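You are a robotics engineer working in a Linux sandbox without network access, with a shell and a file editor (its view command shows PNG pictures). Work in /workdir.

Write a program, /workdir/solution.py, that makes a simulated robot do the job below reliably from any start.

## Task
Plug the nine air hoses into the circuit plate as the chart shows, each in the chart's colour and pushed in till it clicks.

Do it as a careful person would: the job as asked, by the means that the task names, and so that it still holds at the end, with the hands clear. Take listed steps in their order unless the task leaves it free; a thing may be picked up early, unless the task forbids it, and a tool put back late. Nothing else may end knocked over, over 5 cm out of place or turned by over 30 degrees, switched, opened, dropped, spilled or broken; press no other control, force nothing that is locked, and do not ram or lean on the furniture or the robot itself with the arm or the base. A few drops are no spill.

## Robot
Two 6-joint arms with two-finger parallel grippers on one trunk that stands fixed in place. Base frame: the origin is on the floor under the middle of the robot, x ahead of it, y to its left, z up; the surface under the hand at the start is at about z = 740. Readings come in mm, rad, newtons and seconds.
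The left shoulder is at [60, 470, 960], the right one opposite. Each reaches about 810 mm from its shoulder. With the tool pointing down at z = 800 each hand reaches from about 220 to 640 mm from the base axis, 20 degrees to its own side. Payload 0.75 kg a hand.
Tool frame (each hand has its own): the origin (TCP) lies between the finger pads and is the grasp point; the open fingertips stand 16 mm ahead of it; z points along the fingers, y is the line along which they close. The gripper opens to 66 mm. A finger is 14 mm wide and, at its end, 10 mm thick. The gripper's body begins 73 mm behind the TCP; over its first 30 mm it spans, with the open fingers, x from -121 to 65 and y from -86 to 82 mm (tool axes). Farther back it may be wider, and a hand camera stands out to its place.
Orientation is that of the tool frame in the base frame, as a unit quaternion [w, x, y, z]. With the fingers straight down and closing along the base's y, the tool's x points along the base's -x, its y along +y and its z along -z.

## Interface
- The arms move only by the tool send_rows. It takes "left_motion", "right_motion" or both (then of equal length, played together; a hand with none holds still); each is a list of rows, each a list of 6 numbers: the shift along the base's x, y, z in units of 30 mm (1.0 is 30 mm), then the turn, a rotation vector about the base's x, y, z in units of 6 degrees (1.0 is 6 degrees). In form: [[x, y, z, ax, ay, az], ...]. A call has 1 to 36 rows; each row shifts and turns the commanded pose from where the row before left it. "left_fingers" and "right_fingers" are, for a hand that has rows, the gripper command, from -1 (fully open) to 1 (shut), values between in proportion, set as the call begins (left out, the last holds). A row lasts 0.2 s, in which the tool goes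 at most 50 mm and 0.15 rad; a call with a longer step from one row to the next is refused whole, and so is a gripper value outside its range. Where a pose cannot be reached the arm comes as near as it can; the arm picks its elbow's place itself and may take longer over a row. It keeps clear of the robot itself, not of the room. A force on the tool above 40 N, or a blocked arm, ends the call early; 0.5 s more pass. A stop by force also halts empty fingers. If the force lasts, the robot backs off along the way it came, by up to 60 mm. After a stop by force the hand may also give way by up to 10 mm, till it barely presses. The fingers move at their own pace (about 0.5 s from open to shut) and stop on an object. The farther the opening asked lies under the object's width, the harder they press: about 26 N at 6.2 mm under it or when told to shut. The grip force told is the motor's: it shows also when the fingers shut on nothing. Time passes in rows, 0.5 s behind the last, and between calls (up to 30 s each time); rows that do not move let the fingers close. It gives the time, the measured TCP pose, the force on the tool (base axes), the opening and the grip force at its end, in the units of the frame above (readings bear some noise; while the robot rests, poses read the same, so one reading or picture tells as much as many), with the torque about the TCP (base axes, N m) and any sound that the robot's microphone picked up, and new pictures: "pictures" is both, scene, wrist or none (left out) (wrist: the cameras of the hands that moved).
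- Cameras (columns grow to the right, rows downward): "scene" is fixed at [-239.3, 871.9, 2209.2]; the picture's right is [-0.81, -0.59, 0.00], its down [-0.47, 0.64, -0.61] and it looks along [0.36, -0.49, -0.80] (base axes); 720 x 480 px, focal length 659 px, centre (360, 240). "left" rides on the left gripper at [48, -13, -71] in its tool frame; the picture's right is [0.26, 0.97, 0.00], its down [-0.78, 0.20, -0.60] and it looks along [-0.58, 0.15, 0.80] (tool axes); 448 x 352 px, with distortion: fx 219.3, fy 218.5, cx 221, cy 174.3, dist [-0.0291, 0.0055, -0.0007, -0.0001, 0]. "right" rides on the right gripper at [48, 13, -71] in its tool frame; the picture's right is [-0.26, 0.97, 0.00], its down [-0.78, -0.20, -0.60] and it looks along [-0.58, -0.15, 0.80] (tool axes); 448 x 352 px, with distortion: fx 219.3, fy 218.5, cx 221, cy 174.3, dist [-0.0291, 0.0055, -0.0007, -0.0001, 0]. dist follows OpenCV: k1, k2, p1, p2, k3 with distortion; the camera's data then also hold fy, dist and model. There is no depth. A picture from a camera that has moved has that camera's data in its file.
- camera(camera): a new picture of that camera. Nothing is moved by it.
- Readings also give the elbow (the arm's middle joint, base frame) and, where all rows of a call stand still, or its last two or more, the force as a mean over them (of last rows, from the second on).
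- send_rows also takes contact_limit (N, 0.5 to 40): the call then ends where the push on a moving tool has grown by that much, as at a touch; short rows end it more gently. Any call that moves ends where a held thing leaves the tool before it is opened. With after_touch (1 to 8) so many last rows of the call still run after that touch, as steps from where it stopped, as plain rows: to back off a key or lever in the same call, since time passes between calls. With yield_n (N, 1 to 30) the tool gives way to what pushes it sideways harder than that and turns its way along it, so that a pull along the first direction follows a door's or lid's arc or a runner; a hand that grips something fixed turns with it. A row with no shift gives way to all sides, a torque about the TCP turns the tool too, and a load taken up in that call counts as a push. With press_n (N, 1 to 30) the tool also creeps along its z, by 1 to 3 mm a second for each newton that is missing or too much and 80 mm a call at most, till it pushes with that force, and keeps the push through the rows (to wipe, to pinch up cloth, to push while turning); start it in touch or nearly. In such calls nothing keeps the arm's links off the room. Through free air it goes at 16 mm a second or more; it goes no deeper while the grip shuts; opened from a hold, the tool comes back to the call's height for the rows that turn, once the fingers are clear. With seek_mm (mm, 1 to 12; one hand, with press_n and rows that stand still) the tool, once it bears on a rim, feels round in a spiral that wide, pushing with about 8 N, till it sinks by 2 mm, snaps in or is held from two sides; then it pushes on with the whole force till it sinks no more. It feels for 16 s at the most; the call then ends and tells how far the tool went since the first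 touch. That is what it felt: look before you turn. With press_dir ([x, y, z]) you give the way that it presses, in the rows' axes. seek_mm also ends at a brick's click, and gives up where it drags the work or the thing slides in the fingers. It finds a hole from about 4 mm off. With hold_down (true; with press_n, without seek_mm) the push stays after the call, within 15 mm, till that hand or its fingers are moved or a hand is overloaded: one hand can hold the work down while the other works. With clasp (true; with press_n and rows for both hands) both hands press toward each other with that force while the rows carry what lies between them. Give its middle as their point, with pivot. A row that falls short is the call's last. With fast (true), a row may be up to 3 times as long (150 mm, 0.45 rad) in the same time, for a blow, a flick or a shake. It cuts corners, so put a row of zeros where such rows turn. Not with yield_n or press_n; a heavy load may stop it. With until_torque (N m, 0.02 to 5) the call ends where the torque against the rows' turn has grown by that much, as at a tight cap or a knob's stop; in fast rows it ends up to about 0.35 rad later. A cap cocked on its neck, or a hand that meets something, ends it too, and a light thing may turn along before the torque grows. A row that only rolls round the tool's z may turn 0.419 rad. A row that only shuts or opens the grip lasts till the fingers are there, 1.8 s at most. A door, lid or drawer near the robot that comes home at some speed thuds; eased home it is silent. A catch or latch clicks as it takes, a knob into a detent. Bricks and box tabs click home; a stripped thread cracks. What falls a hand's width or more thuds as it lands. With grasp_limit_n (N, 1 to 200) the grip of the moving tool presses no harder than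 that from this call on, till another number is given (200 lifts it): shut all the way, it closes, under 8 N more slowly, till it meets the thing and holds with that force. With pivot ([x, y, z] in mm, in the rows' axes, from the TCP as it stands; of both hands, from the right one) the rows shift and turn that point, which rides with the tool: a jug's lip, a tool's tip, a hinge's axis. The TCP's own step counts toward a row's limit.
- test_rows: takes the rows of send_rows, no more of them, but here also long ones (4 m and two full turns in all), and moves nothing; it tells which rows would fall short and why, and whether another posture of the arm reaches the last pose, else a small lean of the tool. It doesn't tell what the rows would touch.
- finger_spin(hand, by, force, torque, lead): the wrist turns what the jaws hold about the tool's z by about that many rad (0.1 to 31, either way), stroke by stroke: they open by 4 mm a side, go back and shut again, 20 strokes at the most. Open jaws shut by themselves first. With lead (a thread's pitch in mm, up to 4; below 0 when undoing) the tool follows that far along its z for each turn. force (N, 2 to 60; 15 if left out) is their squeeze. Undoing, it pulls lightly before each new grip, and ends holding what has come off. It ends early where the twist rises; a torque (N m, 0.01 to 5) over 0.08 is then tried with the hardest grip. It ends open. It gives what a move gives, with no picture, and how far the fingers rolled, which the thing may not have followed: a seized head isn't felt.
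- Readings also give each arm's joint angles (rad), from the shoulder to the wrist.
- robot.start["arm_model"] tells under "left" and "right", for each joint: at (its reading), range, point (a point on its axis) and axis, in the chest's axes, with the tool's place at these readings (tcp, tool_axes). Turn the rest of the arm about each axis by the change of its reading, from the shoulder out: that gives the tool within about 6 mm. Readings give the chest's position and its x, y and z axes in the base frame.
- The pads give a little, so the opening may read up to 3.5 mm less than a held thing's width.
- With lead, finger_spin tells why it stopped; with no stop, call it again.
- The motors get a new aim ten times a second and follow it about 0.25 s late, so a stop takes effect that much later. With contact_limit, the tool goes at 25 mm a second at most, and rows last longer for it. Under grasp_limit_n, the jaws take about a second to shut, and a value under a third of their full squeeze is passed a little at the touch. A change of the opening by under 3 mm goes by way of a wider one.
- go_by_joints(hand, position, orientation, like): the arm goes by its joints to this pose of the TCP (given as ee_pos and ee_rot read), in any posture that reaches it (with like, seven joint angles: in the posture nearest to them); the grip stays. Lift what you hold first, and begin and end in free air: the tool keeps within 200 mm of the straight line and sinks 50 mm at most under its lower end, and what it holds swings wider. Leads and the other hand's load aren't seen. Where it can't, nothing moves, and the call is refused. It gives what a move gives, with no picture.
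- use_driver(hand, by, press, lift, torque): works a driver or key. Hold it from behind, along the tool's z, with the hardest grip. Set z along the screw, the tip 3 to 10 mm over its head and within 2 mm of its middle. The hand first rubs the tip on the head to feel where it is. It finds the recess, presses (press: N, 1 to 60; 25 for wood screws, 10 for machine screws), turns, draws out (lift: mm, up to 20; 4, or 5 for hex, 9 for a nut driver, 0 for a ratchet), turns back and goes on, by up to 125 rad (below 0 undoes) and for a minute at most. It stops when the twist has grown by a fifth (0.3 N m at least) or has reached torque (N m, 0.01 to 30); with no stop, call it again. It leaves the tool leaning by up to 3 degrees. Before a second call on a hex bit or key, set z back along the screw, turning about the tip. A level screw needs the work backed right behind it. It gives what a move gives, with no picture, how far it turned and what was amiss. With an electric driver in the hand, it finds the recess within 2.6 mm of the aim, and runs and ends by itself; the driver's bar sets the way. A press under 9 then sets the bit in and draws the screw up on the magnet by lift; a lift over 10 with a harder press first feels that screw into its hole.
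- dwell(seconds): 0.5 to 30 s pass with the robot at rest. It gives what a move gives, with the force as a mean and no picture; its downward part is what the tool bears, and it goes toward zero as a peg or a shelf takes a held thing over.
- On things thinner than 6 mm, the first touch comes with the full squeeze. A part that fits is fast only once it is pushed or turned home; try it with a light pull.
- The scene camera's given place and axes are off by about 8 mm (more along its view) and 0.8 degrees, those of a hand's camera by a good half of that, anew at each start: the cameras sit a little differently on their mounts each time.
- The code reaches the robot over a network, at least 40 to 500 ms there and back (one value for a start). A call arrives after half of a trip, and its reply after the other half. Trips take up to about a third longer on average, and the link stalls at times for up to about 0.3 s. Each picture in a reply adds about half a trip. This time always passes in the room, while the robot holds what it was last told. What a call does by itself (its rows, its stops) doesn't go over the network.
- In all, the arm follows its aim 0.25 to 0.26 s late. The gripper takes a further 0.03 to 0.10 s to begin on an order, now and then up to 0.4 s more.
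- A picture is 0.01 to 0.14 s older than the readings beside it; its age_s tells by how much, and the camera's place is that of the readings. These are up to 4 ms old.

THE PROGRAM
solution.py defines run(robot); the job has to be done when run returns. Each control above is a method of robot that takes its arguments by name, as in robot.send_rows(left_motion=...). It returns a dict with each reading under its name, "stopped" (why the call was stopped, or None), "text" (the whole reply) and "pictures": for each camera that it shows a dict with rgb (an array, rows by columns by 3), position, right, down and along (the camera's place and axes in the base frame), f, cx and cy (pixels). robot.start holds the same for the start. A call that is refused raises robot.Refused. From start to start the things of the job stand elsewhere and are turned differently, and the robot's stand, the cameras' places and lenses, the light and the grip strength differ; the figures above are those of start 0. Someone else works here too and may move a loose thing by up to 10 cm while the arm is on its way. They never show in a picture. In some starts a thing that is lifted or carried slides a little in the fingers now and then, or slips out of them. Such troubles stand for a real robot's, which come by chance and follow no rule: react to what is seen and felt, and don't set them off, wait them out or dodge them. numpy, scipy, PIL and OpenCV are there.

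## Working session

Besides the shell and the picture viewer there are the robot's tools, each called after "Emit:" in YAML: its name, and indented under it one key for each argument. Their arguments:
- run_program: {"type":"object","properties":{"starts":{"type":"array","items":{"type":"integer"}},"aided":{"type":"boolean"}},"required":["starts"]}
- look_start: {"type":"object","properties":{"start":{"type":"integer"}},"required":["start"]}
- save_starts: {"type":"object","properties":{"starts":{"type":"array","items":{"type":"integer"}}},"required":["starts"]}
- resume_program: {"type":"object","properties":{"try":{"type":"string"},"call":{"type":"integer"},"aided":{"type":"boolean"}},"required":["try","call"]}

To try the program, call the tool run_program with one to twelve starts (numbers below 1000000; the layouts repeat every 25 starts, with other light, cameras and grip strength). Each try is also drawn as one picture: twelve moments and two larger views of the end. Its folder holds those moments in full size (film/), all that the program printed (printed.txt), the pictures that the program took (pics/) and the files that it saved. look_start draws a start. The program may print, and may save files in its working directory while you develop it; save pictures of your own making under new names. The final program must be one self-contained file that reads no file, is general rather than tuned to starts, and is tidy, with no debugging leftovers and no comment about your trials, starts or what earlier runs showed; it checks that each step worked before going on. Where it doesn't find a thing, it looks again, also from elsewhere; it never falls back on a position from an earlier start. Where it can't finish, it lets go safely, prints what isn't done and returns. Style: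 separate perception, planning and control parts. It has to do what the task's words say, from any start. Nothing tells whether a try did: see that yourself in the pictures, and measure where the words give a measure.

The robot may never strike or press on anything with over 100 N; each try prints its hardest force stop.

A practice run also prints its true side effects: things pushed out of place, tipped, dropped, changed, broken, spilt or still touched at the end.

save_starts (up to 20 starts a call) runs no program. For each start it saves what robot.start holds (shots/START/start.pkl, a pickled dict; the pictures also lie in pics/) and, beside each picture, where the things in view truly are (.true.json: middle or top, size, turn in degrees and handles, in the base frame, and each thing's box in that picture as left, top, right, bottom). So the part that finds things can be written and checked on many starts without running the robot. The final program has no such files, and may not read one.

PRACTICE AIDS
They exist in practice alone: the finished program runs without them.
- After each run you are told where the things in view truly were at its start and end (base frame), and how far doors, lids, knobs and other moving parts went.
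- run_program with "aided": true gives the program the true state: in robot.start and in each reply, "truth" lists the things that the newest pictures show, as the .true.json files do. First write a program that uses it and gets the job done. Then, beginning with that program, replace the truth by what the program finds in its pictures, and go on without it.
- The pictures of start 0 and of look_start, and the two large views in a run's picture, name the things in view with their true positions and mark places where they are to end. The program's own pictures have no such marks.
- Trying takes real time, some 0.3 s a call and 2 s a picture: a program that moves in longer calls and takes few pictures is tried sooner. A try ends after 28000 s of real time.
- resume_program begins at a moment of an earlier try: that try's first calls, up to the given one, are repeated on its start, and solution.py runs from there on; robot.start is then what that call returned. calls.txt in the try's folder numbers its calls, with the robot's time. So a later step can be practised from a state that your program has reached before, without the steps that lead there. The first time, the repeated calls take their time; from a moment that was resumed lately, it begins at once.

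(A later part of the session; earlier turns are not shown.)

```bash
cd /workdir && cat src/f_job.py
```

```text
# =============================================================================
# Control: the skills
# =============================================================================

# Views of the plate for the left hand (mirrored for the right): place from the plate's origin, azimuth and tilt.
PLATE_VIEWS = [((-30, 90, 108), -20, 0), ((-10, 60, 98), -55, 10), ((0, 60, 68), -80, 45),
               ((-30, 30, 68), -15, 45), ((20, 150, 108), -95, 10)]
# Where to look for hoses on the table, from the plate's origin, for the left hand (mirrored for the right).
TABLE_VIEWS = [(-30, 345), (150, 345), (-60, 460), (130, 460), (-80, 250), (260, 330),
               (60, 260), (40, 420), (250, 480), (-110, 370)]


class Skills:
    """What the two hands can do with a hose. Every skill checks its result and raises Trouble if it fails."""

    def __init__(self, rig):
        self.rig = rig
        self.seated = set()                             # ports that have their plug
        self.unchecked = set()                          # those of them that have to be looked at
        self.grips = {hand: None for hand in HANDS}     # the plug that a hand holds, in its tool frame
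        self.colour, self.ports = None, ()              # of the hose in hand
        self.setbacks = []
        self.dropped_at = None                          # where the hose in hand has left the fingers
        self.sighted = {}                               # for each colour, where plugs of it were last seen
        self.random = np.random.default_rng(0)

    @property
    def scene(self):
        return Scene(self.rig.calibration.plate(), self.seated, self.setbacks)

    def begin(self, colour, ports):
        self.colour, self.ports, self.setbacks, self.dropped_at = colour, ports, [], None

    def setback(self, hand, message):
        """Remember the pose at which a step has failed, and return the Trouble to raise."""
        self.setbacks.append((hand, self.rig.pose(hand)))
        return Trouble(message)

    @contextmanager
    def planned(self, postures):
        """Should the enclosed step fail, its hands' planned postures count as setbacks too."""
        try:
            yield
        except Trouble:
            self.setbacks += [(hand, forward(hand, q)) for hand, q in postures.items()]
            raise

    def holders(self):
        """The hands that hold the hose, going by their openings."""
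        for hand, grip in self.grips.items():
            if grip and self.rig.width(hand) < 1.2:
                self.grips[hand], self.dropped_at = None, self.rig.pose(hand).p
            elif grip and self.rig.width(hand) < 7 and not by_the_neck(grip):
                self.grips[hand] = NECK_GRIP
        return [hand for hand in HANDS if self.grips[hand]]

    def require_hold(self, *hands):
        if not set(hands) <= set(self.holders()):
            raise Trouble('the hose has slipped out of the fingers')

    def require_no_slip(self):
        """Every hand that has shut its fingers has to hold the hose still."""
        self.require_hold(*(hand for hand in HANDS if self.rig.openings[hand] == 0))

    def anchors(self):
        """The ports in which the hose in hand is seated."""
        return [name for name in self.ports if name in self.seated]

    def rivals(self):
        """For each other unfinished hose of the colour in hand, the ports in which it is seated."""
        return [self.seated.intersection(ports) for colour, *ports in CHART
                if colour == self.colour and tuple(ports) != self.ports and not self.seated.issuperset(ports)]

    def doubted(self):
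        """The ports that have to be looked at; a plug that is pulled out of any of them pops."""
        if self.rig.heard('pop'):
            self.unchecked = set(self.seated)
        return self.unchecked

    # ---- moving about ----

    def move(self, paths, speed, openings=None):
        """Follow paths; hands that meet something go back the way they came."""
        mishap = self.rig.follow(paths, speed, openings)
        if mishap:
            troubles = [self.setback(hand, f'a move has failed: {mishap}') for hand in paths]
            if 'left the tool' not in mishap:
                self.rig.follow(stretches(paths, self.rig.progress(paths), 0), 60.0)
            raise troubles[0]

    def travel(self, goals, speed=160.0, openings=None):
        """Take hands to one of their goal postures, clear of the scene and without stretching the hose."""
        rig, scene, grips = self.rig, self.scene, {hand: self.grips[hand] for hand in self.holders()}
        widths = {hand: HOLDING if hand in grips else max(rig.openings[hand], (openings or {}).get(hand, 0))
                  for hand in HANDS}
        paths = route(scene, {hand: rig.posture(hand) for hand in HANDS}, goals, widths,
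                      hose_load(scene, self.colour, grips, self.anchors()))
        self.move(paths, min(speed, 120.0) if set(grips) & set(goals) else speed, openings)
        for hand in rig.adrift & set(goals):
            rig.go_by_joints(hand, paths[hand][-1])

    def glide(self, goals, speed=80.0):
        """Take hands to poses along straight lines."""
        self.move({hand: straight_path(hand, self.rig.posture(hand), goal) for hand, goal in goals.items()}, speed)

    def rest(self, *hands):
        self.travel({hand: rest_postures(self.scene, hand) for hand in hands}, 200.0)

    def withdraw(self, hand):
        """Draw the empty fingers back and go out of the way."""
        for goal in way_back(self.scene, hand, self.rig.pose(hand), self.rig.openings[hand]):
            self.glide({hand: goal})
        self.rest(hand)

    def regroup(self):
        """After a failed step, take empty hands out of the way and raise the others off the plate."""
        rig = self.rig
        rig.wait(1.0)
        holders = self.holders()
        for hand in HANDS:
            away = norm(rig.pose(hand).p - forward(hand, rest_postures(self.scene, hand)[0]).p) > 30
            if hand not in holders and (away or rig.openings[hand] == 0):
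                rig.fingers(hand, max(rig.openings[hand], RELEASE_OPENING))
                self.withdraw(hand)
        rise = TABLE_Z + PORT_HEIGHT + 70 - min((rig.pose(hand).p[2] for hand in holders), default=np.inf)
        if rise > 5:
            self.glide({hand: rig.pose(hand).shifted(rise * UP) for hand in holders}, 60.0)
        for hand in holders:
            self.inspect_grip(hand)

    # ---- looking ----

    def survey(self, hand):
        """Find the plate and calibrate an arm on its ports."""
        calibration, good = self.rig.calibration, 0
        for count, (place, azimuth, tilt) in enumerate(PLATE_VIEWS * 4):
            offset = np.multiply(place, [1, SIDE[hand], 1]) + (count >= 5) * self.random.uniform([-60, -60, 0], 60)
            pose = Pose(calibration.plate().p + offset, leaning(np.radians(azimuth) * SIDE[hand], np.radians(tilt)))
            self.travel({hand: postures_near(hand, pose)}, 200.0)
            picture = self.rig.look(hand)
            good += calibration.search(picture) if good < 2 else len(calibration.learn(picture, 8)) >= 3
            if good == len(PLATE_VIEWS):
                calibration.refit()
                return self.rest(hand)
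        raise Trouble(f'the {hand} camera does not find the plate')

    def look_down(self, place, distance):
        """A picture of a place on the table, by the hand on that side."""
        hand = 'left' if place[1] > self.scene.plate.p[1] else 'right'
        if norm((self.rig.pose(OTHER[hand]).p - place)[:2]) < 300:
            self.rest(OTHER[hand])
        distance += 80 * over_plate(self.scene, place, 25)
        self.travel({hand: viewing_postures(hand, np.r_[place[:2], TABLE_Z], distance)}, 200.0, {hand: FULL_OPENING})
        return self.rig.look(hand)

    def find_hose(self):
        """Look over the table, first where the colour was last seen, for plugs: those seen, and the easiest pick."""
        scene, lead, length = self.scene, self.sighted.get(self.colour), HOSE_LENGTH[self.colour]
        views = [np.r_[scene.plate.p[:2] + [x, y * side], TABLE_Z] for x, y in TABLE_VIEWS for side in (-1, 1)]
        if lead is not None:
            views = [lead] + sorted(views, key=lambda view: norm(view - lead))
        anchors = [scene.port(name) for ports in self.rivals() for name in ports]
        seen, options, visited = [], [], []
        while views and len(visited) < 30 and cheapest(options)[0] >= 15 * min(len(options), 8):
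            view = views.pop(0)
            if not on_bench(scene, view) or any(norm(view - other) < 50 for other in visited):
                continue
            visited.append(view)
            picture = self.look_down(view, 235)
            plugs = {colour: [plug for plug in lying_plugs(picture, colour) if on_table(scene, picture, plug)]
                     for colour in TINTS}
            for colour in plugs:
                places = [plug.centre for plug in plugs[colour] if not plug.doubtful]
                if places:
                    self.sighted[colour] = np.mean(places, axis=0)
            free = [plug for plug in plugs[self.colour] if all(norm(plug.tail - anchor) > length for anchor in anchors)]
            seen += free
            options.append(plan_pick(scene, free, sum(plugs.values(), [])))
            views = [np.r_[plug.point(along)[:2], TABLE_Z] for plug in free for along in (0, -length - 40)] + views
        return seen, cheapest(options)

    def find_pinch(self, plug):
        """Look along the hose of a lying plug for the easiest place to pinch it."""
        picture = self.look_down(plug.point(-0.5 * HOSE_LENGTH[self.colour]), 280)
        self.rest(picture.hand)
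        return plan_pinch(self.scene.in_detail(), hose_stretches(picture, self.colour, plug))

    def look_twice(self, place):
        """Two pictures of a place on the plate from a little apart."""
        rig, hand = self.rig, 'left' if place[1] > 0 else 'right'
        self.travel({hand: viewing_postures(hand, place, 260)}, 200.0, {hand: FULL_OPENING})
        pictures = [rig.look(hand)]
        self.travel({hand: [shifted_posture(hand, rig.posture(hand), 70 * SIDE[hand] * rig.pose(hand).R[:, 1])]})
        pictures.append(rig.look(hand))
        self.rest(hand)
        return pictures

    def find_loose(self, centre, reaching):
        """Look round a place for a plug of the hose in hand, however it lies, that is in no port."""
        scene, colour, options, pictures = self.scene.in_detail(), self.colour, [], []
        anchors = [seated_plug(scene.port(name)) for name in self.anchors()]
        for count, place in enumerate([centre] + places_round(centre, [110], [0])[::2], 1):
            pictures += self.look_twice(place + self.random.uniform(-1, 1, 3) * [30, 30, 0] * (count > 1))
            for plug in loose_plugs(pictures[-2:], colour, scene.seated_plugs()):
                distance, height = norm(plug.centre - centre), plug.centre[2] - TABLE_Z
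                note('loose', P(plug), plug.doubtful)
                if anchors and distance > HOSE_LENGTH[colour] + 45 or not on_bench(scene, plug.centre):
                    continue
                if anchors:
                    earlier = [picture for picture in pictures[:-2] if picture.shows([plug.tail, anchors[0].tail], 40).all()]
                    plug, hose, merit = with_hose(earlier[-2:] + pictures[-2:], colour, plug, anchors[0])
                else:
                    hose, merit = trace_neck(pictures[-2:], colour, plug), 1.0
                if height < 13 and merit < 0.65 and self.rivals():      # one of the hoses that lie on the table
                    continue
                cost, option = plan_retrieval(scene, plug, hose, reaching)
                note('cost', cost, 'merit', merit, P(plug), plug.doubtful, hose[::16].round())
                options.append((cost + 0.1 * distance + 40 * (height < 22) + 500 * shortfall(merit, 0.8), option))
            if cheapest(options)[0] < 25 + 15 * count:
                break
        return chosen(cheapest([option for option in options if option[0] < 250]), f'take the loose {colour} hose')

    def check_ports(self, names):
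        """Look at doubted ports with a free hand; one that is seen to be empty counts as not done."""
        rig, free = self.rig, [hand for hand in HANDS if hand not in self.holders()]
        for name in sorted(names, key=PORT_NAMES.index) * 3:
            scene, poses = self.scene, {hand: rig.pose(hand) for hand in HANDS}
            view = name in self.doubted() and plan_view(scene, scene.port(name), free, poses)[1]
            if not view:
                continue
            hand, q = view
            self.travel({hand: [q]}, 200.0, {hand: FULL_OPENING})
            picture = rig.look(hand)
            self.setbacks.append((hand, rig.pose(hand)))
            self.rest(hand)
            for port in list(self.unchecked):
                empty = find_port(picture, scene.port(port), 3) is not None
                if empty != shows_barrel(picture, PORT_COLOURS[port], seated_plug(scene.port(port))):
                    note('checked', port, not empty)
                    self.unchecked.remove(port)
                    if empty:
                        self.seated.remove(port)
        note('unchecked', self.unchecked)
        self.unchecked -= set(names)

    def review(self):
        """Look at every port that counts as done."""
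        self.unchecked = set(self.seated)
        self.check_ports(set(self.seated))

    def sight_lying(self, hand, expected):
        """A closer look at a plug that has been seen on the table."""
        plugs = lying_plugs(self.rig.look(hand), self.colour)
        distance, plug = cheapest([(norm(plug.centre - expected.centre), plug) for plug in plugs])
        if distance < 20 and plug.doubtful and plug.axis @ expected.axis < 0:
            plug = plug.reversed()
        if distance > 20 or plug.axis @ expected.axis < 0.8:
            raise Trouble('the plug is not where it was')
        return plug

    def sight_hanging(self, hand, expected):
        """The free plug of the hose that the other hand holds, and the picture of it; it may still be swinging."""
        tolerance = min(28 + 4 * len(self.setbacks), 70) if self.anchors() else 70
        for _ in range(3):
            self.require_hold(OTHER[hand])
            picture = self.rig.look(hand)
            plug = hanging_plug(picture, self.colour, expected, tolerance, self.scene.seated_plugs())
            note('hanging', plug and P(plug))
            if plug:
                return plug, picture
            self.rig.wait(1.5)
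        raise self.setback(hand, 'the hanging plug is not in view')

    def sight_offered(self, hand, expected, grip):
        """The plug that the other hand offers, and the plug at which to aim `grip` to take it."""
        if self.anchors() and by_the_neck(grip):
            plug, pictures = expected, [self.rig.look(either) for either in HANDS]
< truncated lines 280-384 >
...                 openings={taker: FULL_OPENING})
            plug, target = self.sight_offered(taker, target, grip)
            if not self.anchors() and not handover.suits(goal()):
                note('SHIFT', handover.place - plug.centre)
                self.glide({holder: rig.pose(holder).shifted(handover.place - plug.centre)}, 30.0)
                plug, target = self.sight_offered(taker, Plug(handover.place, plug.axis), grip)
            for stage, calm in zip(STAND_OFFS[1:], (12, 6)):
                for _ in range(4):
                    self.glide({taker: stand_off(goal(), stage)})
                    before, (plug, target) = target, self.sight_offered(taker, plug, grip)
                    if norm(target.centre - before.centre) < calm:
                        break
                    rig.wait(1.0)
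            rig.settle(taker, goal(), 1.5, 3)
            self.close(taker, target)
        if not self.anchors():
            self.glide({holder: rig.pose(holder).shifted(-45 * UP)})

    def let_go(self, hand, opening=RELEASE_OPENING):
        self.rig.fingers(hand, opening)
        self.grips[hand] = None
        self.withdraw(hand)

    def pass_on(self, hand, site):
        """With both hands on the hose, leave it hanging from the other one."""
        holder = OTHER[hand]
        handover = chosen(plan_handover(self.scene, self.colour, holder, self.grips[holder], self.grips[hand], site),
                          'pass the hose on')
        self.travel({hand: [handover.taking], holder: [shifted_posture(holder, handover.holding, -40 * UP)]})
        self.require_hold(holder)
        self.let_go(hand, FULL_OPENING)

    def put_down(self):
        """Let go of the hose in hand; one that is in no port is laid on the table beside the plate."""
        holders = self.holders()
        for hand in holders[1:]:
            self.let_go(hand)
        if holders and not self.anchors():
            hand = holders[0]
            plug = Plug(np.r_[self.scene.plate.p[:2] + [-40, 300 * SIDE[hand]], TABLE_Z + 30], [-1, 0, 0])
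            pose = pose_around(plug, AIR_GRIP, 0)
            self.travel({hand: postures_near(hand, pose.shifted([80, 0, HOSE_LENGTH[self.colour]]))})
            self.glide({hand: pose})
        for hand in holders[:1]:
            self.let_go(hand)

    # ---- plugging in ----

    def bring_first(self, hand, ports):
        """Bring a hand's plug over the first port, and the other end near it."""
        other = OTHER[hand]
        way, waiting = chosen(plan_first_plug(self.scene, self.colour, hand, ports, self.grips), f'reach {ports[0]}')
        self.travel({hand: [way.over(100)], other: [shifted_posture(other, waiting, 55 * UP)]})
        self.require_hold(hand, other)
        self.glide({hand: forward(hand, way.over(45)), other: forward(other, waiting)})
        return way

    def bring_second(self, hand, name):
        way = chosen(cheapest(ways_to(self.scene, hand, name, self.grips[hand])), f'reach {name}')
        self.travel({hand: [way.over(90)]}, 90.0)
        return way

    def tip(self, hand):
        return self.rig.pose(hand).to_world(self.grips[hand].tip)

    def plug_in(self, way):
        """Guide the plug to its port by the camera, feel for the hole and push till it clicks."""
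        rig, hand, port, search = self.rig, way.hand, way.port, HoleSearch(way.azimuth)

        def aim(height):
            return pose_around(plug_over(port + search.best(), height), steered(self.grips[hand]), way.azimuth)

        for attempt in range(9):
            if attempt % 3 == 0:
                self.glide({hand: aim(18)}, 60.0)
                self.require_hold(hand)
                picture = rig.look(hand)
                fit = fit_for_plugging(self.inspect_grip(hand, picture), 2.7 if self.anchors() else 0.8)
                port = rig.calibration.port_as_seen(picture, way.name, self.seated)
                note('held', P(self.grips[hand]), 'port', port - way.port)
                if not fit:
                    raise Trouble('the plug has shifted in the fingers')
            for height in (9, 4, 4):
                if rig.nudge(hand, rig.pose(hand).step_to(aim(height)))['stopped']:
                    raise self.setback(hand, f'the way to {way.name} is blocked')
                if height < 9 and norm((aim(height).p - rig.pose(hand).p)[:2]) < 1.3:
                    break
            note('above', (self.tip(hand) - port) @ about_z(way.azimuth), 'for', search.best() @ about_z(way.azimuth))
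            rig.heard('snap')
            rig.exert(hand, aim(-1.5).p - rig.pose(hand).p, [-2 * UP])
            landing = self.tip(hand) - port
            note('landing', landing @ about_z(way.azimuth))
            if self.seat(hand, port):
                note('SEATED', way.name, hand, attempt, landing @ about_z(way.azimuth), (self.tip(hand) - port) @ about_z(way.azimuth))
                self.seated.add(way.name)
                rig.exert(hand, 0 * UP, [0 * UP])
                return
            search.missed(landing)
        raise self.setback(hand, f'the plug does not click into {way.name}')

    def seat(self, hand, port):
        """Push the plug home, or else draw it out again. True if the port has taken it."""
        if self.push_home(hand, port):
            return True
        if self.holds_against(hand, port, 3, (4,)):
            note('JAMMED')
            self.rig.exert(hand, 0 * UP, [0 * UP])
            self.rig.fingers(hand, RELEASE_OPENING)         # let go, the plug rights itself in the port
            self.rig.fingers(hand, 0)
            self.require_hold(hand)
            self.inspect_grip(hand)
            if self.push_home(hand, port):
                return True
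            if self.holds_against(hand, port, PIN_LENGTH + 0.5, (4, 6, 8)):       # home, though no click was heard
                note('SILENT')
                self.work(hand, -2.0, -13, False)
                return True
        self.draw_out(hand, port)
        return False

    def work(self, hand, shift, force, stuck):
        """Push or pull a plug along its pin; a stuck one is rocked to all sides meanwhile."""
        ahead, aside, _ = about_z(heading(self.rig.pose(hand).R[:, 2])).T
        sways = [-ahead, ahead, -aside, aside] if stuck else []
        self.rig.exert(hand, shift * UP, [force * UP + 6.0 * sway for sway in sways] + [force * UP])
        self.require_hold(hand)
        if by_the_neck(self.grips[hand]):
            raise Trouble('the plug has slid through the fingers')

    def push_home(self, hand, port):
        """Push ever harder while the pin sinks into the port. True at the click, False if it bears on the rim."""
        stuck = False
        for force in (5, 8, 11, 13, 15, 17, 17):
            before, rocked = self.tip(hand)[2], stuck
            self.work(hand, -2.0, -force, stuck)
            offset = self.tip(hand) - port
            note('push', force, offset)
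            if self.rig.heard('snap'):
                return True
            stuck = before - self.tip(hand)[2] < 0.7
            if rocked and stuck and offset[2] > -2.5 or offset[2] < -PIN_LENGTH - 4 or norm(offset[:2]) > 7:
                break
        return False

    def holds_against(self, hand, port, depth, pulls):
        """Whether the pin is in the port by some depth and stays there against light pulls."""
        start = self.tip(hand) - port
        if start[2] > -depth or norm(start[:2]) > 4.5:
            return False
        for force in pulls:
            self.work(hand, 5.0, force, False)
            if (self.tip(hand) - port)[2] > start[2] + 1.5 + 0.25 * force:
                return False
        return True

    def draw_out(self, hand, port):
        """Lift a plug that has not clicked clear of its port."""
        def inside():
            return self.tip(hand)[2] < port[2] + 4

        for force in (5, 7, 9, 12, 12):
            if inside():
                self.work(hand, 3.0, force, force > 7)
        if inside():
            raise self.setback(hand, 'the plug is stuck in its port without a click')


# =============================================================================
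# Control: the job
# =============================================================================

class Job:
    """Works through the chart, choosing each step from what the hands hold and which ports are done."""

    TURNS = 20                  # at one hose or another
    FAILURES_PER_HOSE = 3
    STEPS_PER_HOSE = 24
    AWKWARD = 220               # the cost of a pick beyond which the hose is rather pulled clear first
    OUT_OF_REACH = 400          # the cost of reaching a port beyond which the hose is rather left to the other hand
    TROUBLES_PER_HOLD = 4       # after so many, a hose is put down and taken afresh
    TROUBLES_PER_TURN = 12

    def __init__(self, robot):
        self.skills = Skills(Rig(robot))
        self.roles = {}
        self.failures = Counter()

    def run(self):
        skills = self.skills
        if any(self.attempt(self.prepare) for _ in range(3)):
            for colour, ports in itertools.islice(iter(self.next_hose, None), self.TURNS):
                self.connect(colour, ports)
                self.failures[ports] += not skills.seated.issuperset(ports)
                if skills.doubted() or not self.next_hose():
                    self.attempt(skills.review)
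        self.attempt(skills.regroup)
        for colour, ports in self.unfinished():
            print(f'Not done: the {colour} hose from {ports[0]} to {ports[1]}.')
        if not self.unfinished():
            print('All nine hoses are plugged in.')

    def unfinished(self):
        return [(colour, tuple(ports)) for colour, *ports in CHART if not self.skills.seated.issuperset(ports)]

    def next_hose(self):
        """The hose to work on: of those that have failed least often, first one with an end in a port."""
        return min((hose for hose in self.unfinished() if self.failures[hose[1]] < self.FAILURES_PER_HOSE), default=None,
                   key=lambda hose: (self.failures[hose[1]], self.skills.seated.isdisjoint(hose[1])))

    def attempt(self, action):
        try:
            action()
        except (Trouble, self.skills.rig.robot.Refused) as trouble:
            print(f'Setback: {trouble}')
            return False
        return True

    def prepare(self):
        skills = self.skills
        for hand in HANDS:
            skills.rig.go_by_joints(hand, min(rest_postures(skills.scene, hand), key=strain))
        for hand in HANDS:
            skills.survey(hand)

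    def connect(self, colour, ports):
        """Plug in one hose, or leave it safely."""
        skills, troubles, with_hold = self.skills, 0, Counter()
        skills.begin(colour, ports)
        for _ in range(self.STEPS_PER_HOSE):
            if not self.attempt(self.step):
                troubles += 1
                self.attempt(skills.regroup)
                stage = len(skills.anchors())
                with_hold[stage] += bool(skills.holders())
                if with_hold[stage] == self.TROUBLES_PER_HOLD:
                    self.attempt(skills.put_down)
                    del with_hold[stage]
                    self.roles.pop(ports, None)
            if skills.seated.issuperset(ports) or troubles == self.TROUBLES_PER_TURN:
                break
        if not self.attempt(skills.put_down):
            for hand in skills.holders():
                self.attempt(lambda: skills.let_go(hand))

    def step(self):
        """Do the next thing for the hose in hand."""
        skills = self.skills
        skills.require_no_slip()
        if skills.anchors():
            self.step_to_second_port()
        else:
            self.step_to_first_port()

    def step_to_first_port(self):
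        skills = self.skills
        colour, ports, scene, grips, holders = skills.colour, skills.ports, skills.scene, skills.grips, skills.holders()
        if ports not in self.roles:
            self.roles[ports] = chosen(plan_roles(scene, colour, ports), f'reach {ports[0]} and {ports[1]}')
        (first, name), (second, last) = self.roles[ports]
        site = (scene.port(name) + scene.port(last)) / 2
        wanted = {hand: AIR_GRIP if hand in (first, second) else NECK_GRIP for hand in HANDS}
        amiss = [hand for hand in holders
                 if not (by_the_neck(grips[hand]) if wanted[hand] is NECK_GRIP else fit_for_plugging(grips[hand]))]
        if not holders:
            self.fetch()
        elif len(holders) == 1:
            hand = holders[0]
            skills.hand_over(chosen(plan_handover(scene, colour, hand, grips[hand], wanted[OTHER[hand]], site), 'hand over'))
        elif amiss:
            skills.pass_on(amiss[0], site)
        else:
            skills.plug_in(skills.bring_first(first, (name, last)))
            skills.let_go(first)

    def step_to_second_port(self):
        skills = self.skills
        colour, scene, grips, holders = skills.colour, skills.scene, skills.grips, skills.holders()
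        anchor, = skills.anchors()
        name, = set(skills.ports) - {anchor}
        necks = [hand for hand in holders if by_the_neck(grips[hand])]
        ready = [hand for hand in holders if fit_for_plugging(grips[hand], 2.0)]
        if len(holders) == 2:
            skills.let_go(OTHER[(ready or necks or holders)[0]])
        elif anchor in skills.doubted():
            skills.check_ports([anchor])
            if holders and not skills.anchors():
                skills.lift(holders[0])
        elif not holders:
            skills.retrieve(scene.port(anchor), reaching_costs(scene, name))
        elif reaching_costs(scene, name)[OTHER[necks[0]] if necks else holders[0]] > self.OUT_OF_REACH:
            skills.let_go(holders[0])
        elif ready:
            skills.plug_in(skills.bring_second(ready[0], name))
            skills.let_go(ready[0])
        else:
            hand = holders[0]
            skills.hand_over(chosen(plan_anchored_handover(scene, colour, hand, grips[hand], anchor), 'change grips'))

    def fetch(self):
        """Get a hose in hand: one that has fallen on the plate, or else one from the table."""
        skills = self.skills
        middle, fallen = skills.scene.plate.to_world([40, 0, 0]), skills.dropped_at
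        skills.dropped_at = None
        if fallen is not None and abs(fallen[1] - middle[1]) < 220:
            skills.retrieve(np.r_[fallen[:2], middle[2]], dict.fromkeys(HANDS, 0))
            return
        seen, pick = skills.find_hose()
        if not seen:
            skills.retrieve(middle, dict.fromkeys(HANDS, 0))
            return
        if pick[0] > self.AWKWARD:
            cost, pinch = skills.find_pinch(max(seen, key=lambda plug: plug.quality - plug.doubtful))
            if self.AWKWARD + cost < pick[0]:
                skills.pull_clear(*pinch)
                return
        skills.pick(*chosen(pick, f'pick a {skills.colour} hose'))


def run(robot):
    Job(robot).run()
```

```bash
cd /workdir && sed -n 276,392p src/f_job.py
```

```text
    def sight_offered(self, hand, expected, grip):
        """The plug that the other hand offers, and the plug at which to aim `grip` to take it."""
        if self.anchors() and by_the_neck(grip):
            plug, pictures = expected, [self.rig.look(either) for either in HANDS]
        else:
            plug, *pictures = self.sight_hanging(hand, expected)
            if plug.axis[2] > -0.62:
                raise self.setback(hand, 'the plug hangs askew')
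        return plug, neck_target(plug, neck_place(pictures, self.colour, plug, NECK)) if by_the_neck(grip) else plug

    def inspect_grip(self, hand, picture=None):
        """Measure anew how the plug sits in the fingers."""
        if not by_the_neck(self.grips[hand]):
            picture = picture or self.rig.look(hand)
            self.grips[hand] = held_plug(picture, self.colour, self.rig.pose(hand), self.grips[hand])
        return self.grips[hand]

    # ---- taking hold and letting go ----

    def close(self, hand, plug):
        """Shut the fingers on a plug or on its hose's neck."""
        grip = plug.carried(self.rig.pose(hand).inverse())
        self.rig.fingers(hand, 0)
        narrowest, widest = (1.2, 10) if by_the_neck(grip) else (9.5, 16)
        if not narrowest < self.rig.width(hand) < widest:
            raise self.setback(hand, 'the fingers have missed the plug')
        self.grips[hand] = grip
        self.inspect_grip(hand)

    def lower(self, hand, goal, height):
        """Bring the fingers down to a height over their goal, unless they meet something."""
        rig = self.rig
        if not postures(hand, goal):
            raise Trouble('the hose lies out of reach')
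        if rig.pose(hand).p[2] > goal.p[2] + height + 20:
            self.glide({hand: goal.shifted(height * UP)}, 60.0)
        else:
            rig.settle(hand, goal.shifted(height * UP), 1.5, 2)
        if rig.force(hand)[2] > 12 and rig.pose(hand).p[2] > goal.p[2] + height + 3:
            raise Trouble('something is in the way of the fingers')

    def pick(self, plug, hand, grip, q):
        """Pick a hose off the table by one end and lift it till it hangs."""
        rig = self.rig
        if rig.pose(OTHER[hand]).p[2] < 1000:
            self.rest(OTHER[hand])
        with self.planned({hand: q}):
            self.travel({hand: [shifted_posture(hand, q, 50 * UP)]}, openings={hand: PICK_OPENING})
            for height in (14, 5):
                plug = self.sight_lying(hand, plug)
                goal = pose_around(plug, grip, heading(-plug.axis))
                self.lower(hand, goal, height)
            rig.settle(hand, goal, 1.2, 2)
            self.close(hand, plug)
        self.glide({hand: goal.shifted(70 * UP - 25 * plug.axis)})
        self.lift(hand)

    def lift(self, hand):
        self.travel({hand: [lifted_posture(hand, self.rig.posture(hand), HOSE_LENGTH[self.colour])]})
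        self.require_hold(hand)

    def pull_clear(self, hand, q):
        """Pinch a hose whose plugs cannot be picked where they lie, and drag it towards the open table."""
        rig, plate, goal = self.rig, self.scene.plate, forward(hand, q)
        with self.planned({hand: q}):
            self.travel({hand: [shifted_posture(hand, q, 60 * UP)]}, openings={hand: PINCH_OPENING})
            self.lower(hand, goal, 25)
            self.lower(hand, goal, 10)
            rig.settle(hand, goal, 1.2, 3)
            rig.fingers(hand, 0)
            if rig.width(hand) < 1.2:
                raise Trouble('the fingers have missed the hose')
        shift = 80 * unit((plate.to_world([40, 400 * np.sign(goal.p[1] - plate.p[1]), 0]) - goal.p) * [0.5, 1, 0])
        self.glide({hand: goal.shifted(shift + 12 * UP)}, 50.0)
        self.let_go(hand)

    def retrieve(self, centre, reaching):
        """Take hold again of a hose that has come to rest near a place on the plate."""
        rig = self.rig
        target, hand, grip, q = self.find_loose(centre, reaching)
        note('retrieve', P(target), hand, P(grip), q)
        azimuth = heading(forward(hand, q).R[:, 1]) - np.pi / 2
        with self.planned({hand: q}):
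            self.travel({hand: [posture_near(hand, stand_off(forward(hand, q), (85, 0)), q)]}, openings={hand: PICK_OPENING})
            for back in (30, 8):
                self.glide({hand: stand_off(pose_around(target, grip, azimuth), (back, 0))}, 10.0 + back)
                if not by_the_neck(grip):
                    target = fit_plug([rig.look(hand)], self.colour, target, near_prior(target, 2.5, 0.06), 10)
                    note('refit', P(target))
                    if target.quality < 0.3:
                        raise Trouble('the plug is not where it was')
            rig.settle(hand, pose_around(target, grip, azimuth), 1.5, 3)
            self.close(hand, target)
        self.glide({hand: rig.pose(hand).shifted(60 * UP + 0.15 * (centre - rig.pose(hand).p))}, 50.0)
        if not self.anchors():
            self.lift(hand)

    def hand_over(self, handover):
        """Let the free plug hang where planned and take hold of it with the other hand."""
        rig, holder, taker, grip = self.rig, handover.holder, handover.taker, handover.grip

        def goal():
            return pose_around(target, grip, handover.azimuth)

        with self.planned({holder: handover.holding, taker: handover.taking}):
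            self.travel({holder: [handover.holding]})
            target = self.grips[holder].carried(rig.pose(holder)) if self.anchors() else Plug(handover.place, -UP)
            self.travel({taker: [posture_near(taker, stand_off(goal(), STAND_OFFS[0]), handover.taking)]},
                        openings={taker: FULL_OPENING})
            plug, target = self.sight_offered(taker, target, grip)
            if not self.anchors() and not handover.suits(goal()):
                note('SHIFT', handover.place - plug.centre)
                self.glide({holder: rig.pose(holder).shifted(handover.place - plug.centre)}, 30.0)
                plug, target = self.sight_offered(taker, Plug(handover.place, plug.axis), grip)
            for stage, calm in zip(STAND_OFFS[1:], (12, 6)):
                for _ in range(4):
                    self.glide({taker: stand_off(goal(), stage)})
```

```bash
cd /workdir && sed -n 1,360p src/d_plan.py
```

```text
# =============================================================================
# Planning: postures, obstacles and routes
# =============================================================================

FULL_OPENING = 66.0
PICK_OPENING = 28.0
PINCH_OPENING = 17.0
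RELEASE_OPENING = 26.0
HOLDING = 2 * BARREL_RADIUS


class Trouble(Exception):
    """A step did not work out."""


def shortfall(value, wanted):
    return np.maximum(wanted - value, 0.0) ** 2


def cheapest(options, further=lambda option: 0.0):
    """The best of (cost, option) pairs; further(option) is a cost on top, worked out only where it matters."""
    best = (np.inf, None)
    for cost, option in sorted(options, key=lambda pair: pair[0]):
        if cost > best[0] - 0.7:
            break
        best = min(best, (cost + further(option), option), key=lambda pair: pair[0])
    return best


def chosen(pair, purpose):
    if pair[1] is None:
        raise Trouble(f'no way found to {purpose}')
    return pair[1]


def strain(q, precise=False):
    """The cost of a posture near the arm's limits or folded up on itself; precise work also needs a bent wrist."""
    return (150 * shortfall(q[2], 0.7) + 400 * shortfall(2.5, q[2]) + 2000 * shortfall(JOINT_HIGH[1] - q[1], 0.17)
            + 0.3 * abs(q[3]) + 40 * np.sum(shortfall(2.4, np.abs(q[[3, 5]]))) + precise * 300 * shortfall(abs(q[4]), 0.3))


def postures_near(hand, pose):
    """The postures for a pose, drawn towards the shoulder as far as is needed to reach it easily."""
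    homeward = unit(np.r_[(SHOULDER[hand] - pose.p)[:2], 0])
    for distance in range(0, 400, 10):
        options = [q for q in postures(hand, pose.shifted(homeward * distance)) if q[2] > 0.62]
        if options:
            return options
    raise Trouble(f'the {hand} arm cannot reach {pose.p.round()}')


def posture_near(hand, pose, like=None):
    return min(postures_near(hand, pose), key=lambda q: strain(q) if like is None else norm(q - like))


def shifted_posture(hand, q, shift):
    """The posture like q that has the hand shifted, as far as the arm reaches."""
    return posture_near(hand, forward(hand, q).shifted(shift), q)


def posture_towards(hand, q, pose):
    """The posture close to q that comes nearest to a pose; the tool's turn gives way rather than its place."""
    weights, low, high = np.array([1.0] * 3 + [50.0] * 3), np.where(np.arange(6) == 2, 0.55, JOINT_LOW + 0.06), JOINT_HIGH - 0.06
    free = np.ones(6)
    for _ in range(4):
        J = arm_jacobian(hand, q) * weights[:, None] * free
        q = q + np.linalg.solve(J.T @ J + 200 * np.eye(6), J.T @ (weights * forward(hand, q).step_to(pose)))
        free *= (low < q) & (q < high)
        q = np.clip(q, low, high)
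    return q


def straight_path(hand, start, goal, count=12):
    """Postures along the straight way from the posture `start` to the pose `goal`, without a flip of the wrist."""
    origin = forward(hand, start)
    step, path = origin.step_to(goal), [start]
    for share in np.arange(1, count + 1) / count:
        pose = origin.moved(step * share)
        q = nearest_posture(hand, pose, path[-1], 0.0)
        path.append(posture_towards(hand, path[-1], pose) if q is None or np.abs(q - path[-1]).max() > 0.5 else q)
    return path


def along(path, share):
    """The posture a share of the way along a list of postures."""
    place = share * (len(path) - 1)
    index = min(int(place), len(path) - 2)
    return path[index] + (place - index) * (path[index + 1] - path[index])


def stretches(paths, first, last):
    """The parts of some hands' paths between two shares of the way."""
    return {hand: [along(path, share) for share in np.linspace(first, last, 17)] for hand, path in paths.items()}


@lru_cache(None)
def hand_shape(hand, opening, padding=0.0):
    """Boxes (middles and half sizes) that cover a hand, and points on their edges, in its tool frame."""
    camera = -13 * SIDE[hand]
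    boxes = [[(-27, -86, -112), (22, 86, -76)], [(30, camera - 16, -98), (62, camera + 16, -72)],
             [(-121, -28, -140), (-60, 28, -105)], [(-60, -38, -235), (38, 38, -105)]]
    for sign in (1, -1):
        for half, thickness, back, front in ((7, 10, -6, FINGERTIP), (17, 16, -28, -6), (28, 27, -76, -28)):
            inner, outer = sorted((sign * opening / 2, sign * (opening / 2 + thickness)))
            boxes.append([(-half, inner, back), (half, outer, front)])
    middles, halves = np.mean(boxes, axis=1), np.diff(boxes, axis=1)[:, 0] / 2
    halves[:4] += padding
    edges = np.array([s for s in itertools.product((-1, 0, 1), repeat=3) if s.count(0) < 2])
    return middles, halves, (middles[:, None] + halves[:, None] * edges).reshape(-1, 3)


def gaps_to_hand(hand, pose, opening, points, padding=0.0):
    """Signed distances from points to a hand."""
    middles, halves, _ = hand_shape(hand, opening, padding)
    beyond = np.abs(np.ascontiguousarray(pose.to_local(points).T) - middles[..., None]) - halves[..., None]
    return (np.sqrt(np.square(np.maximum(beyond, 0)).sum(1)) + np.minimum(beyond.max(1), 0)).min(0)


def hand_points(hand, pose, opening, padding=0.0):
    return pose.to_world(hand_shape(hand, opening, padding)[2])


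def clash(poses, openings):
    """The cost of the hands coming near each other; their bodies need more room than their fingers."""
    if norm(poses['left'].p - poses['right'].p) > 450:
        return 0.0
    gap = min(gaps_to_hand(hand, poses[hand], openings[hand],
                           hand_points(other, poses[other], openings[other], 8), 8).min() for hand, other in OTHER.items())
    return 0.5 * shortfall(gap, 8)


def platform_gap(hand, pose, opening):
    """The distance between a hand and the robot's own platform."""
    if pose.p[0] > PLATFORM_EDGE[0] + 250 or pose.p[2] > PLATFORM_EDGE[2] + 180:
        return np.inf
    edge = PLATFORM_EDGE + np.outer(pose.p[1] + np.arange(-200, 201, 10), [0, 1, 0])
    beyond = (hand_points(hand, pose, opening) - PLATFORM_EDGE)[:, [0, 2]]
    return min(gaps_to_hand(hand, pose, opening, edge).min(), beyond.max(1).min())


def slack(length, plugs):
    """How much longer a hose is than the way between two plugs."""
    first, second = (plug.point(-BARREL_HALF - FERRULE_LENGTH - 15) for plug in plugs)
    return length - norm(first - second)


def tautness(length, plugs):
    """The cost of stretching a hose between two plugs."""
    return 0.3 * shortfall(slack(length, plugs), 50)


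def hose_room(plugs, length):
    """Points of the room that a hose takes between two upright plugs: its arch, leaning either way, and the eye in it."""
    first, second = (plug.tail for plug in plugs)
    t = np.linspace(0, 1, 13)[:, None]
    chord = first + (second - first) * t * t * (3 - 2 * t)
    rises = np.arange(20, 130, 5)[:, None, None] * (4 * t * (1 - t)) ** 0.7
    lengths = np.linalg.norm(np.diff(chord + rises * UP, axis=1), axis=2).sum(1)
    rise, aside = rises[np.argmin(np.abs(lengths - length))], 0.35 * unit(np.cross(second - first, UP))
    return np.vstack([(chord + rise * lean)[1:-1] for lean in (UP, 0.94 * UP + aside, 0.94 * UP - aside, 0.6 * UP)])


def entanglement(hand, pose, opening, hose):
    """The cost of a hand's nearness to the points of hoses."""
    return 0.01 * shortfall(gaps_to_hand(hand, pose, opening, hose), 15).sum() if len(hose) else 0.0


def plug_over(port, height):
    """An upright plug whose tip is `height` over a port's mouth."""
    return Plug(port + (height + PIN_LENGTH + BARREL_HALF) * UP, -UP)


def seated_plug(port):
    return plug_over(port, -PIN_LENGTH)


class Scene:
    """What the hands have to keep clear of: table, wall, chart, plate and the hoses plugged so far."""

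    def __init__(self, plate, seated=(), setbacks=(), boxes=PLATE_OUTLINE):
        self.plate = plate
        self.boxes = boxes
        self.seated = set(seated)
        self.setbacks = setbacks        # (hand, pose) at which a step has failed; the next plan differs
        self.plugs = np.array([self.port(name) + height * UP for name in seated for height in (8, 19, 29)])
        self.hoses = np.vstack([np.empty((0, 3))] + [self.hose(ports[0]) for _, *ports in CHART])

    def port(self, name):
        return self.plate.to_world(PORT_LAYOUT[PORT_NAMES.index(name)])

    def hose(self, name):
        """The room taken by the hose of a port, if both its ends are in."""
        colour, *ports = next(hose for hose in CHART if name in hose)
        if not self.seated.issuperset(ports):
            return np.empty((0, 3))
        return hose_room([seated_plug(self.port(port)) for port in ports], HOSE_LENGTH[colour])

    def with_ports(self, *names):
        return Scene(self.plate, self.seated.union(names), self.setbacks, self.boxes)

    def seated_plugs(self):
        return [seated_plug(self.port(name)) for name in self.seated]

    def in_detail(self):
        return Scene(self.plate, self.seated, self.setbacks, PLATE_PARTS)

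    def clearances(self, points):
        """How far points are over the table and the plate's fittings, and from the chart and the wall."""
        x, y, z = self.plate.to_local(points).T
        height = z + PORT_HEIGHT
        beyond = np.array([-x, x, -y, y, z]) - (self.boxes * [-1, 1, -1, 1, 1])[..., None]
        return np.array([height, beyond.max(1).min(0),
                         np.maximum((225 - x) * 0.87 + height * 0.5, np.abs(y) - 250), y + 555]).min(1)

    def crowding(self, hand, pose, opening):
        """The cost of a hand's nearness to all that."""
        cost = shortfall(self.clearances(hand_points(hand, pose, opening)), [-1, 4, 15, 5]) @ [2, 1, 0.5, 0.1]
        cost += 0.5 * shortfall(platform_gap(hand, pose, opening), 12)
        if len(self.plugs):
            cost += 0.5 * shortfall(gaps_to_hand(hand, pose, opening, self.plugs).reshape(-1, 3).min(1) - 7, 10).sum()
        cost += entanglement(hand, pose, opening, self.hoses)
        failures = sum(np.exp(-norm(pose.step_to(failed) / ([35] * 3 + [0.3] * 3)) ** 2)
                       for failing, failed in self.setbacks if failing == hand)
        return float(cost + 6 * failures * (1 + failures))

    def obstruction(self, plug):
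        """The cost of a carried plug's nearness to all that."""
        points = np.array([plug.tip, plug.centre])
        cost = shortfall(self.clearances(points)[1], 12)
        for others, weight in ((self.plugs, 0.3), (self.hoses, 0.03)):
            if len(others):
                cost += weight * shortfall(np.linalg.norm(others[:, None] - points, axis=2).min(), 22)
        return float(cost)


def route(scene, starts, goals, openings, load):
    """Lists of postures that take the hands to `goals`, which gives each moving hand postures to choose from.

    load(poses, openings) is the cost of the hose in hand.
    """
    def effort(paths):
        return sum(np.abs(np.diff(path, axis=0)).sum() + strain(path[-1]) for path in paths.values())

    def risk(paths):
        total = 0.0
        for share in np.linspace(0, 1, 20)[1:-1]:
            poses = {hand: forward(hand, along(paths[hand], share) if hand in paths else starts[hand]) for hand in HANDS}
            total += clash(poses, openings) + load(poses, openings) + sum(
                scene.crowding(hand, poses[hand], openings[hand]) + 0.1 * shortfall(poses[hand].p[2], floors[hand])
                for hand in paths)
        return total / 4

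    def detour(hand, path, rise, retreat, shares):
        start, goal = (forward(hand, q) for q in path)
        vias = []
        for share in shares:
            q = along(path, share)
            pose = forward(hand, q)
            place = start.p + share * (goal.p - start.p) + rise * UP + retreat * unit(SHOULDER[hand] - pose.p)
            try:
                vias.append(posture_near(hand, Pose(place, pose.R), q))
            except Trouble:
                vias.append(q)
        return [path[0], *vias, path[1]]

    floors = {hand: min(forward(hand, starts[hand]).p[2], forward(hand, goals[hand][0]).p[2]) - 5 for hand in goals}
    direct = [{hand: [starts[hand], q] for hand, q in zip(goals, choice)} for choice in itertools.product(*goals.values())]
    detours = [{hand: detour(hand, path, rise, retreat, shares) for hand, path in paths.items()}
               for paths in sorted(direct, key=effort)[:2] for shares in ((0.25, 0.75), (0.05, 0.95))
               for rise, retreat in ((0, 0), (50, 0), (110, 0), (0, 30), (50, 50))]
    return cheapest([(effort(paths), paths) for paths in direct + detours], risk)[1]


# =============================================================================
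# Planning: picking, handing over and plugging in
# =============================================================================

GRIP_ANGLE = np.radians(54)     # between the fingers and a held plug's pin
NECK = 50.0                     # how far behind a barrel's middle a helping hand holds the hose
HANDOVER_Z = 985.0              # of a hanging plug: over all plugged hoses
HANG_AHEAD = 72.0               # how far ahead of the holding hand the free plug hangs
# The stages in which a hand comes up to a hanging plug: how far back it is along its fingers, and on the level.
STAND_OFFS = ((90, 10), (18, 18), (0, 0))


def grip_at(centre, angle, ahead=0.0):
    """A plug as it sits between the fingers, in the tool's frame."""
    axis = np.array([np.sin(angle), 0, np.cos(angle)])
    return Plug(centre + ahead * axis, axis)


def grip_angle(grip):
    return float(np.arctan2(grip.axis[0], grip.axis[2]))


def table_grip(angle):
    """The grip on a lying plug that has the fingertips' lower corners on the table."""
    depth = FINGER_HALF * abs(np.cos(angle)) + FINGERTIP * np.sin(angle) - BARREL_RADIUS - 0.5
    return grip_at([0, 0, depth / np.sin(angle)], angle)


def neck_grip(angle, depth=7.5):
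    return grip_at([0, 0, depth], angle, NECK)


AIR_GRIP = grip_at([1.5, 0, 9.5], GRIP_ANGLE)
NECK_GRIP = neck_grip(GRIP_ANGLE)


def by_the_neck(grip):
    return grip.centre @ grip.axis > 0.8 * NECK


def free_length(colour, *grips):
    """A hose's length; held by the neck, it is like a shorter one held by the plug."""
    return HOSE_LENGTH[colour] - (NECK - 6) * sum(by_the_neck(grip) for grip in grips)


def fit_for_plugging(grip, leeway=0.0):
    """Whether the fingers hold the barrel well, and they and the camera stay clear of the port; leeway runs up to 3."""
    foremost, deepest = np.array([[FINGER_HALF, 0, FINGERTIP], [-FINGER_HALF, 0, FINGERTIP]]) - grip.centre
    return (-0.17 - 0.03 * leeway < grip_angle(grip) - GRIP_ANGLE < 0.15 + 0.06 * leeway
            and -2 - 0.3 * leeway < foremost @ grip.axis < BARREL_HALF - 1.5 + 0.35 * leeway
            and np.cross(deepest, grip.axis)[1] > 3 - 0.7 * leeway)


def steered(grip):
    """The grip to aim by: a plug that sits far across the fingers goes in aslant, so that the camera clears the plate."""
    axis = about_y(-np.clip(grip_angle(grip) - GRIP_ANGLE - 0.12, 0, 0.12)) @ grip.axis
    return Plug(grip.tip - (BARREL_HALF + PIN_LENGTH) * axis, axis)


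def pose_around(plug, grip, azimuth):
    """The tool's pose that has `plug` at `grip` in its frame, with the fingers closing across `azimuth`."""
    def frame(axis, across):
        across = unit(across - (across @ axis) * axis)
        return np.column_stack([across[[1, 2, 0]] * axis[[2, 0, 1]] - across[[2, 0, 1]] * axis[[1, 2, 0]], across, axis])

    R = frame(plug.axis, about_z(azimuth)[:, 1]) @ frame(grip.axis, np.array([0, 1.0, 0])).T
    return Pose(plug.centre - R @ grip.centre, R)


def azimuths(hand, first, last, step):
    """Directions for a hand's fingers, given in degrees from straight ahead towards the other arm."""
    return -SIDE[hand] * np.radians(np.arange(first, last + 1, step))


def places_round(place, radii, heights):
    return [place + radius * about_z(turn)[:, 0] + height * UP
            for radius in radii for turn in np.radians(np.arange(0, 360, 30)) for height in heights]


def rest_postures(scene, hand):
    return postures_near(hand, Pose([scene.plate.p[0] - 30, 330 * SIDE[hand], 1030], leaning(-0.3 * SIDE[hand], 0.2)))


def on_bench(scene, place):
    """Whether a plug can lie at a place; the chart and the next bench have things of the same colours."""
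```

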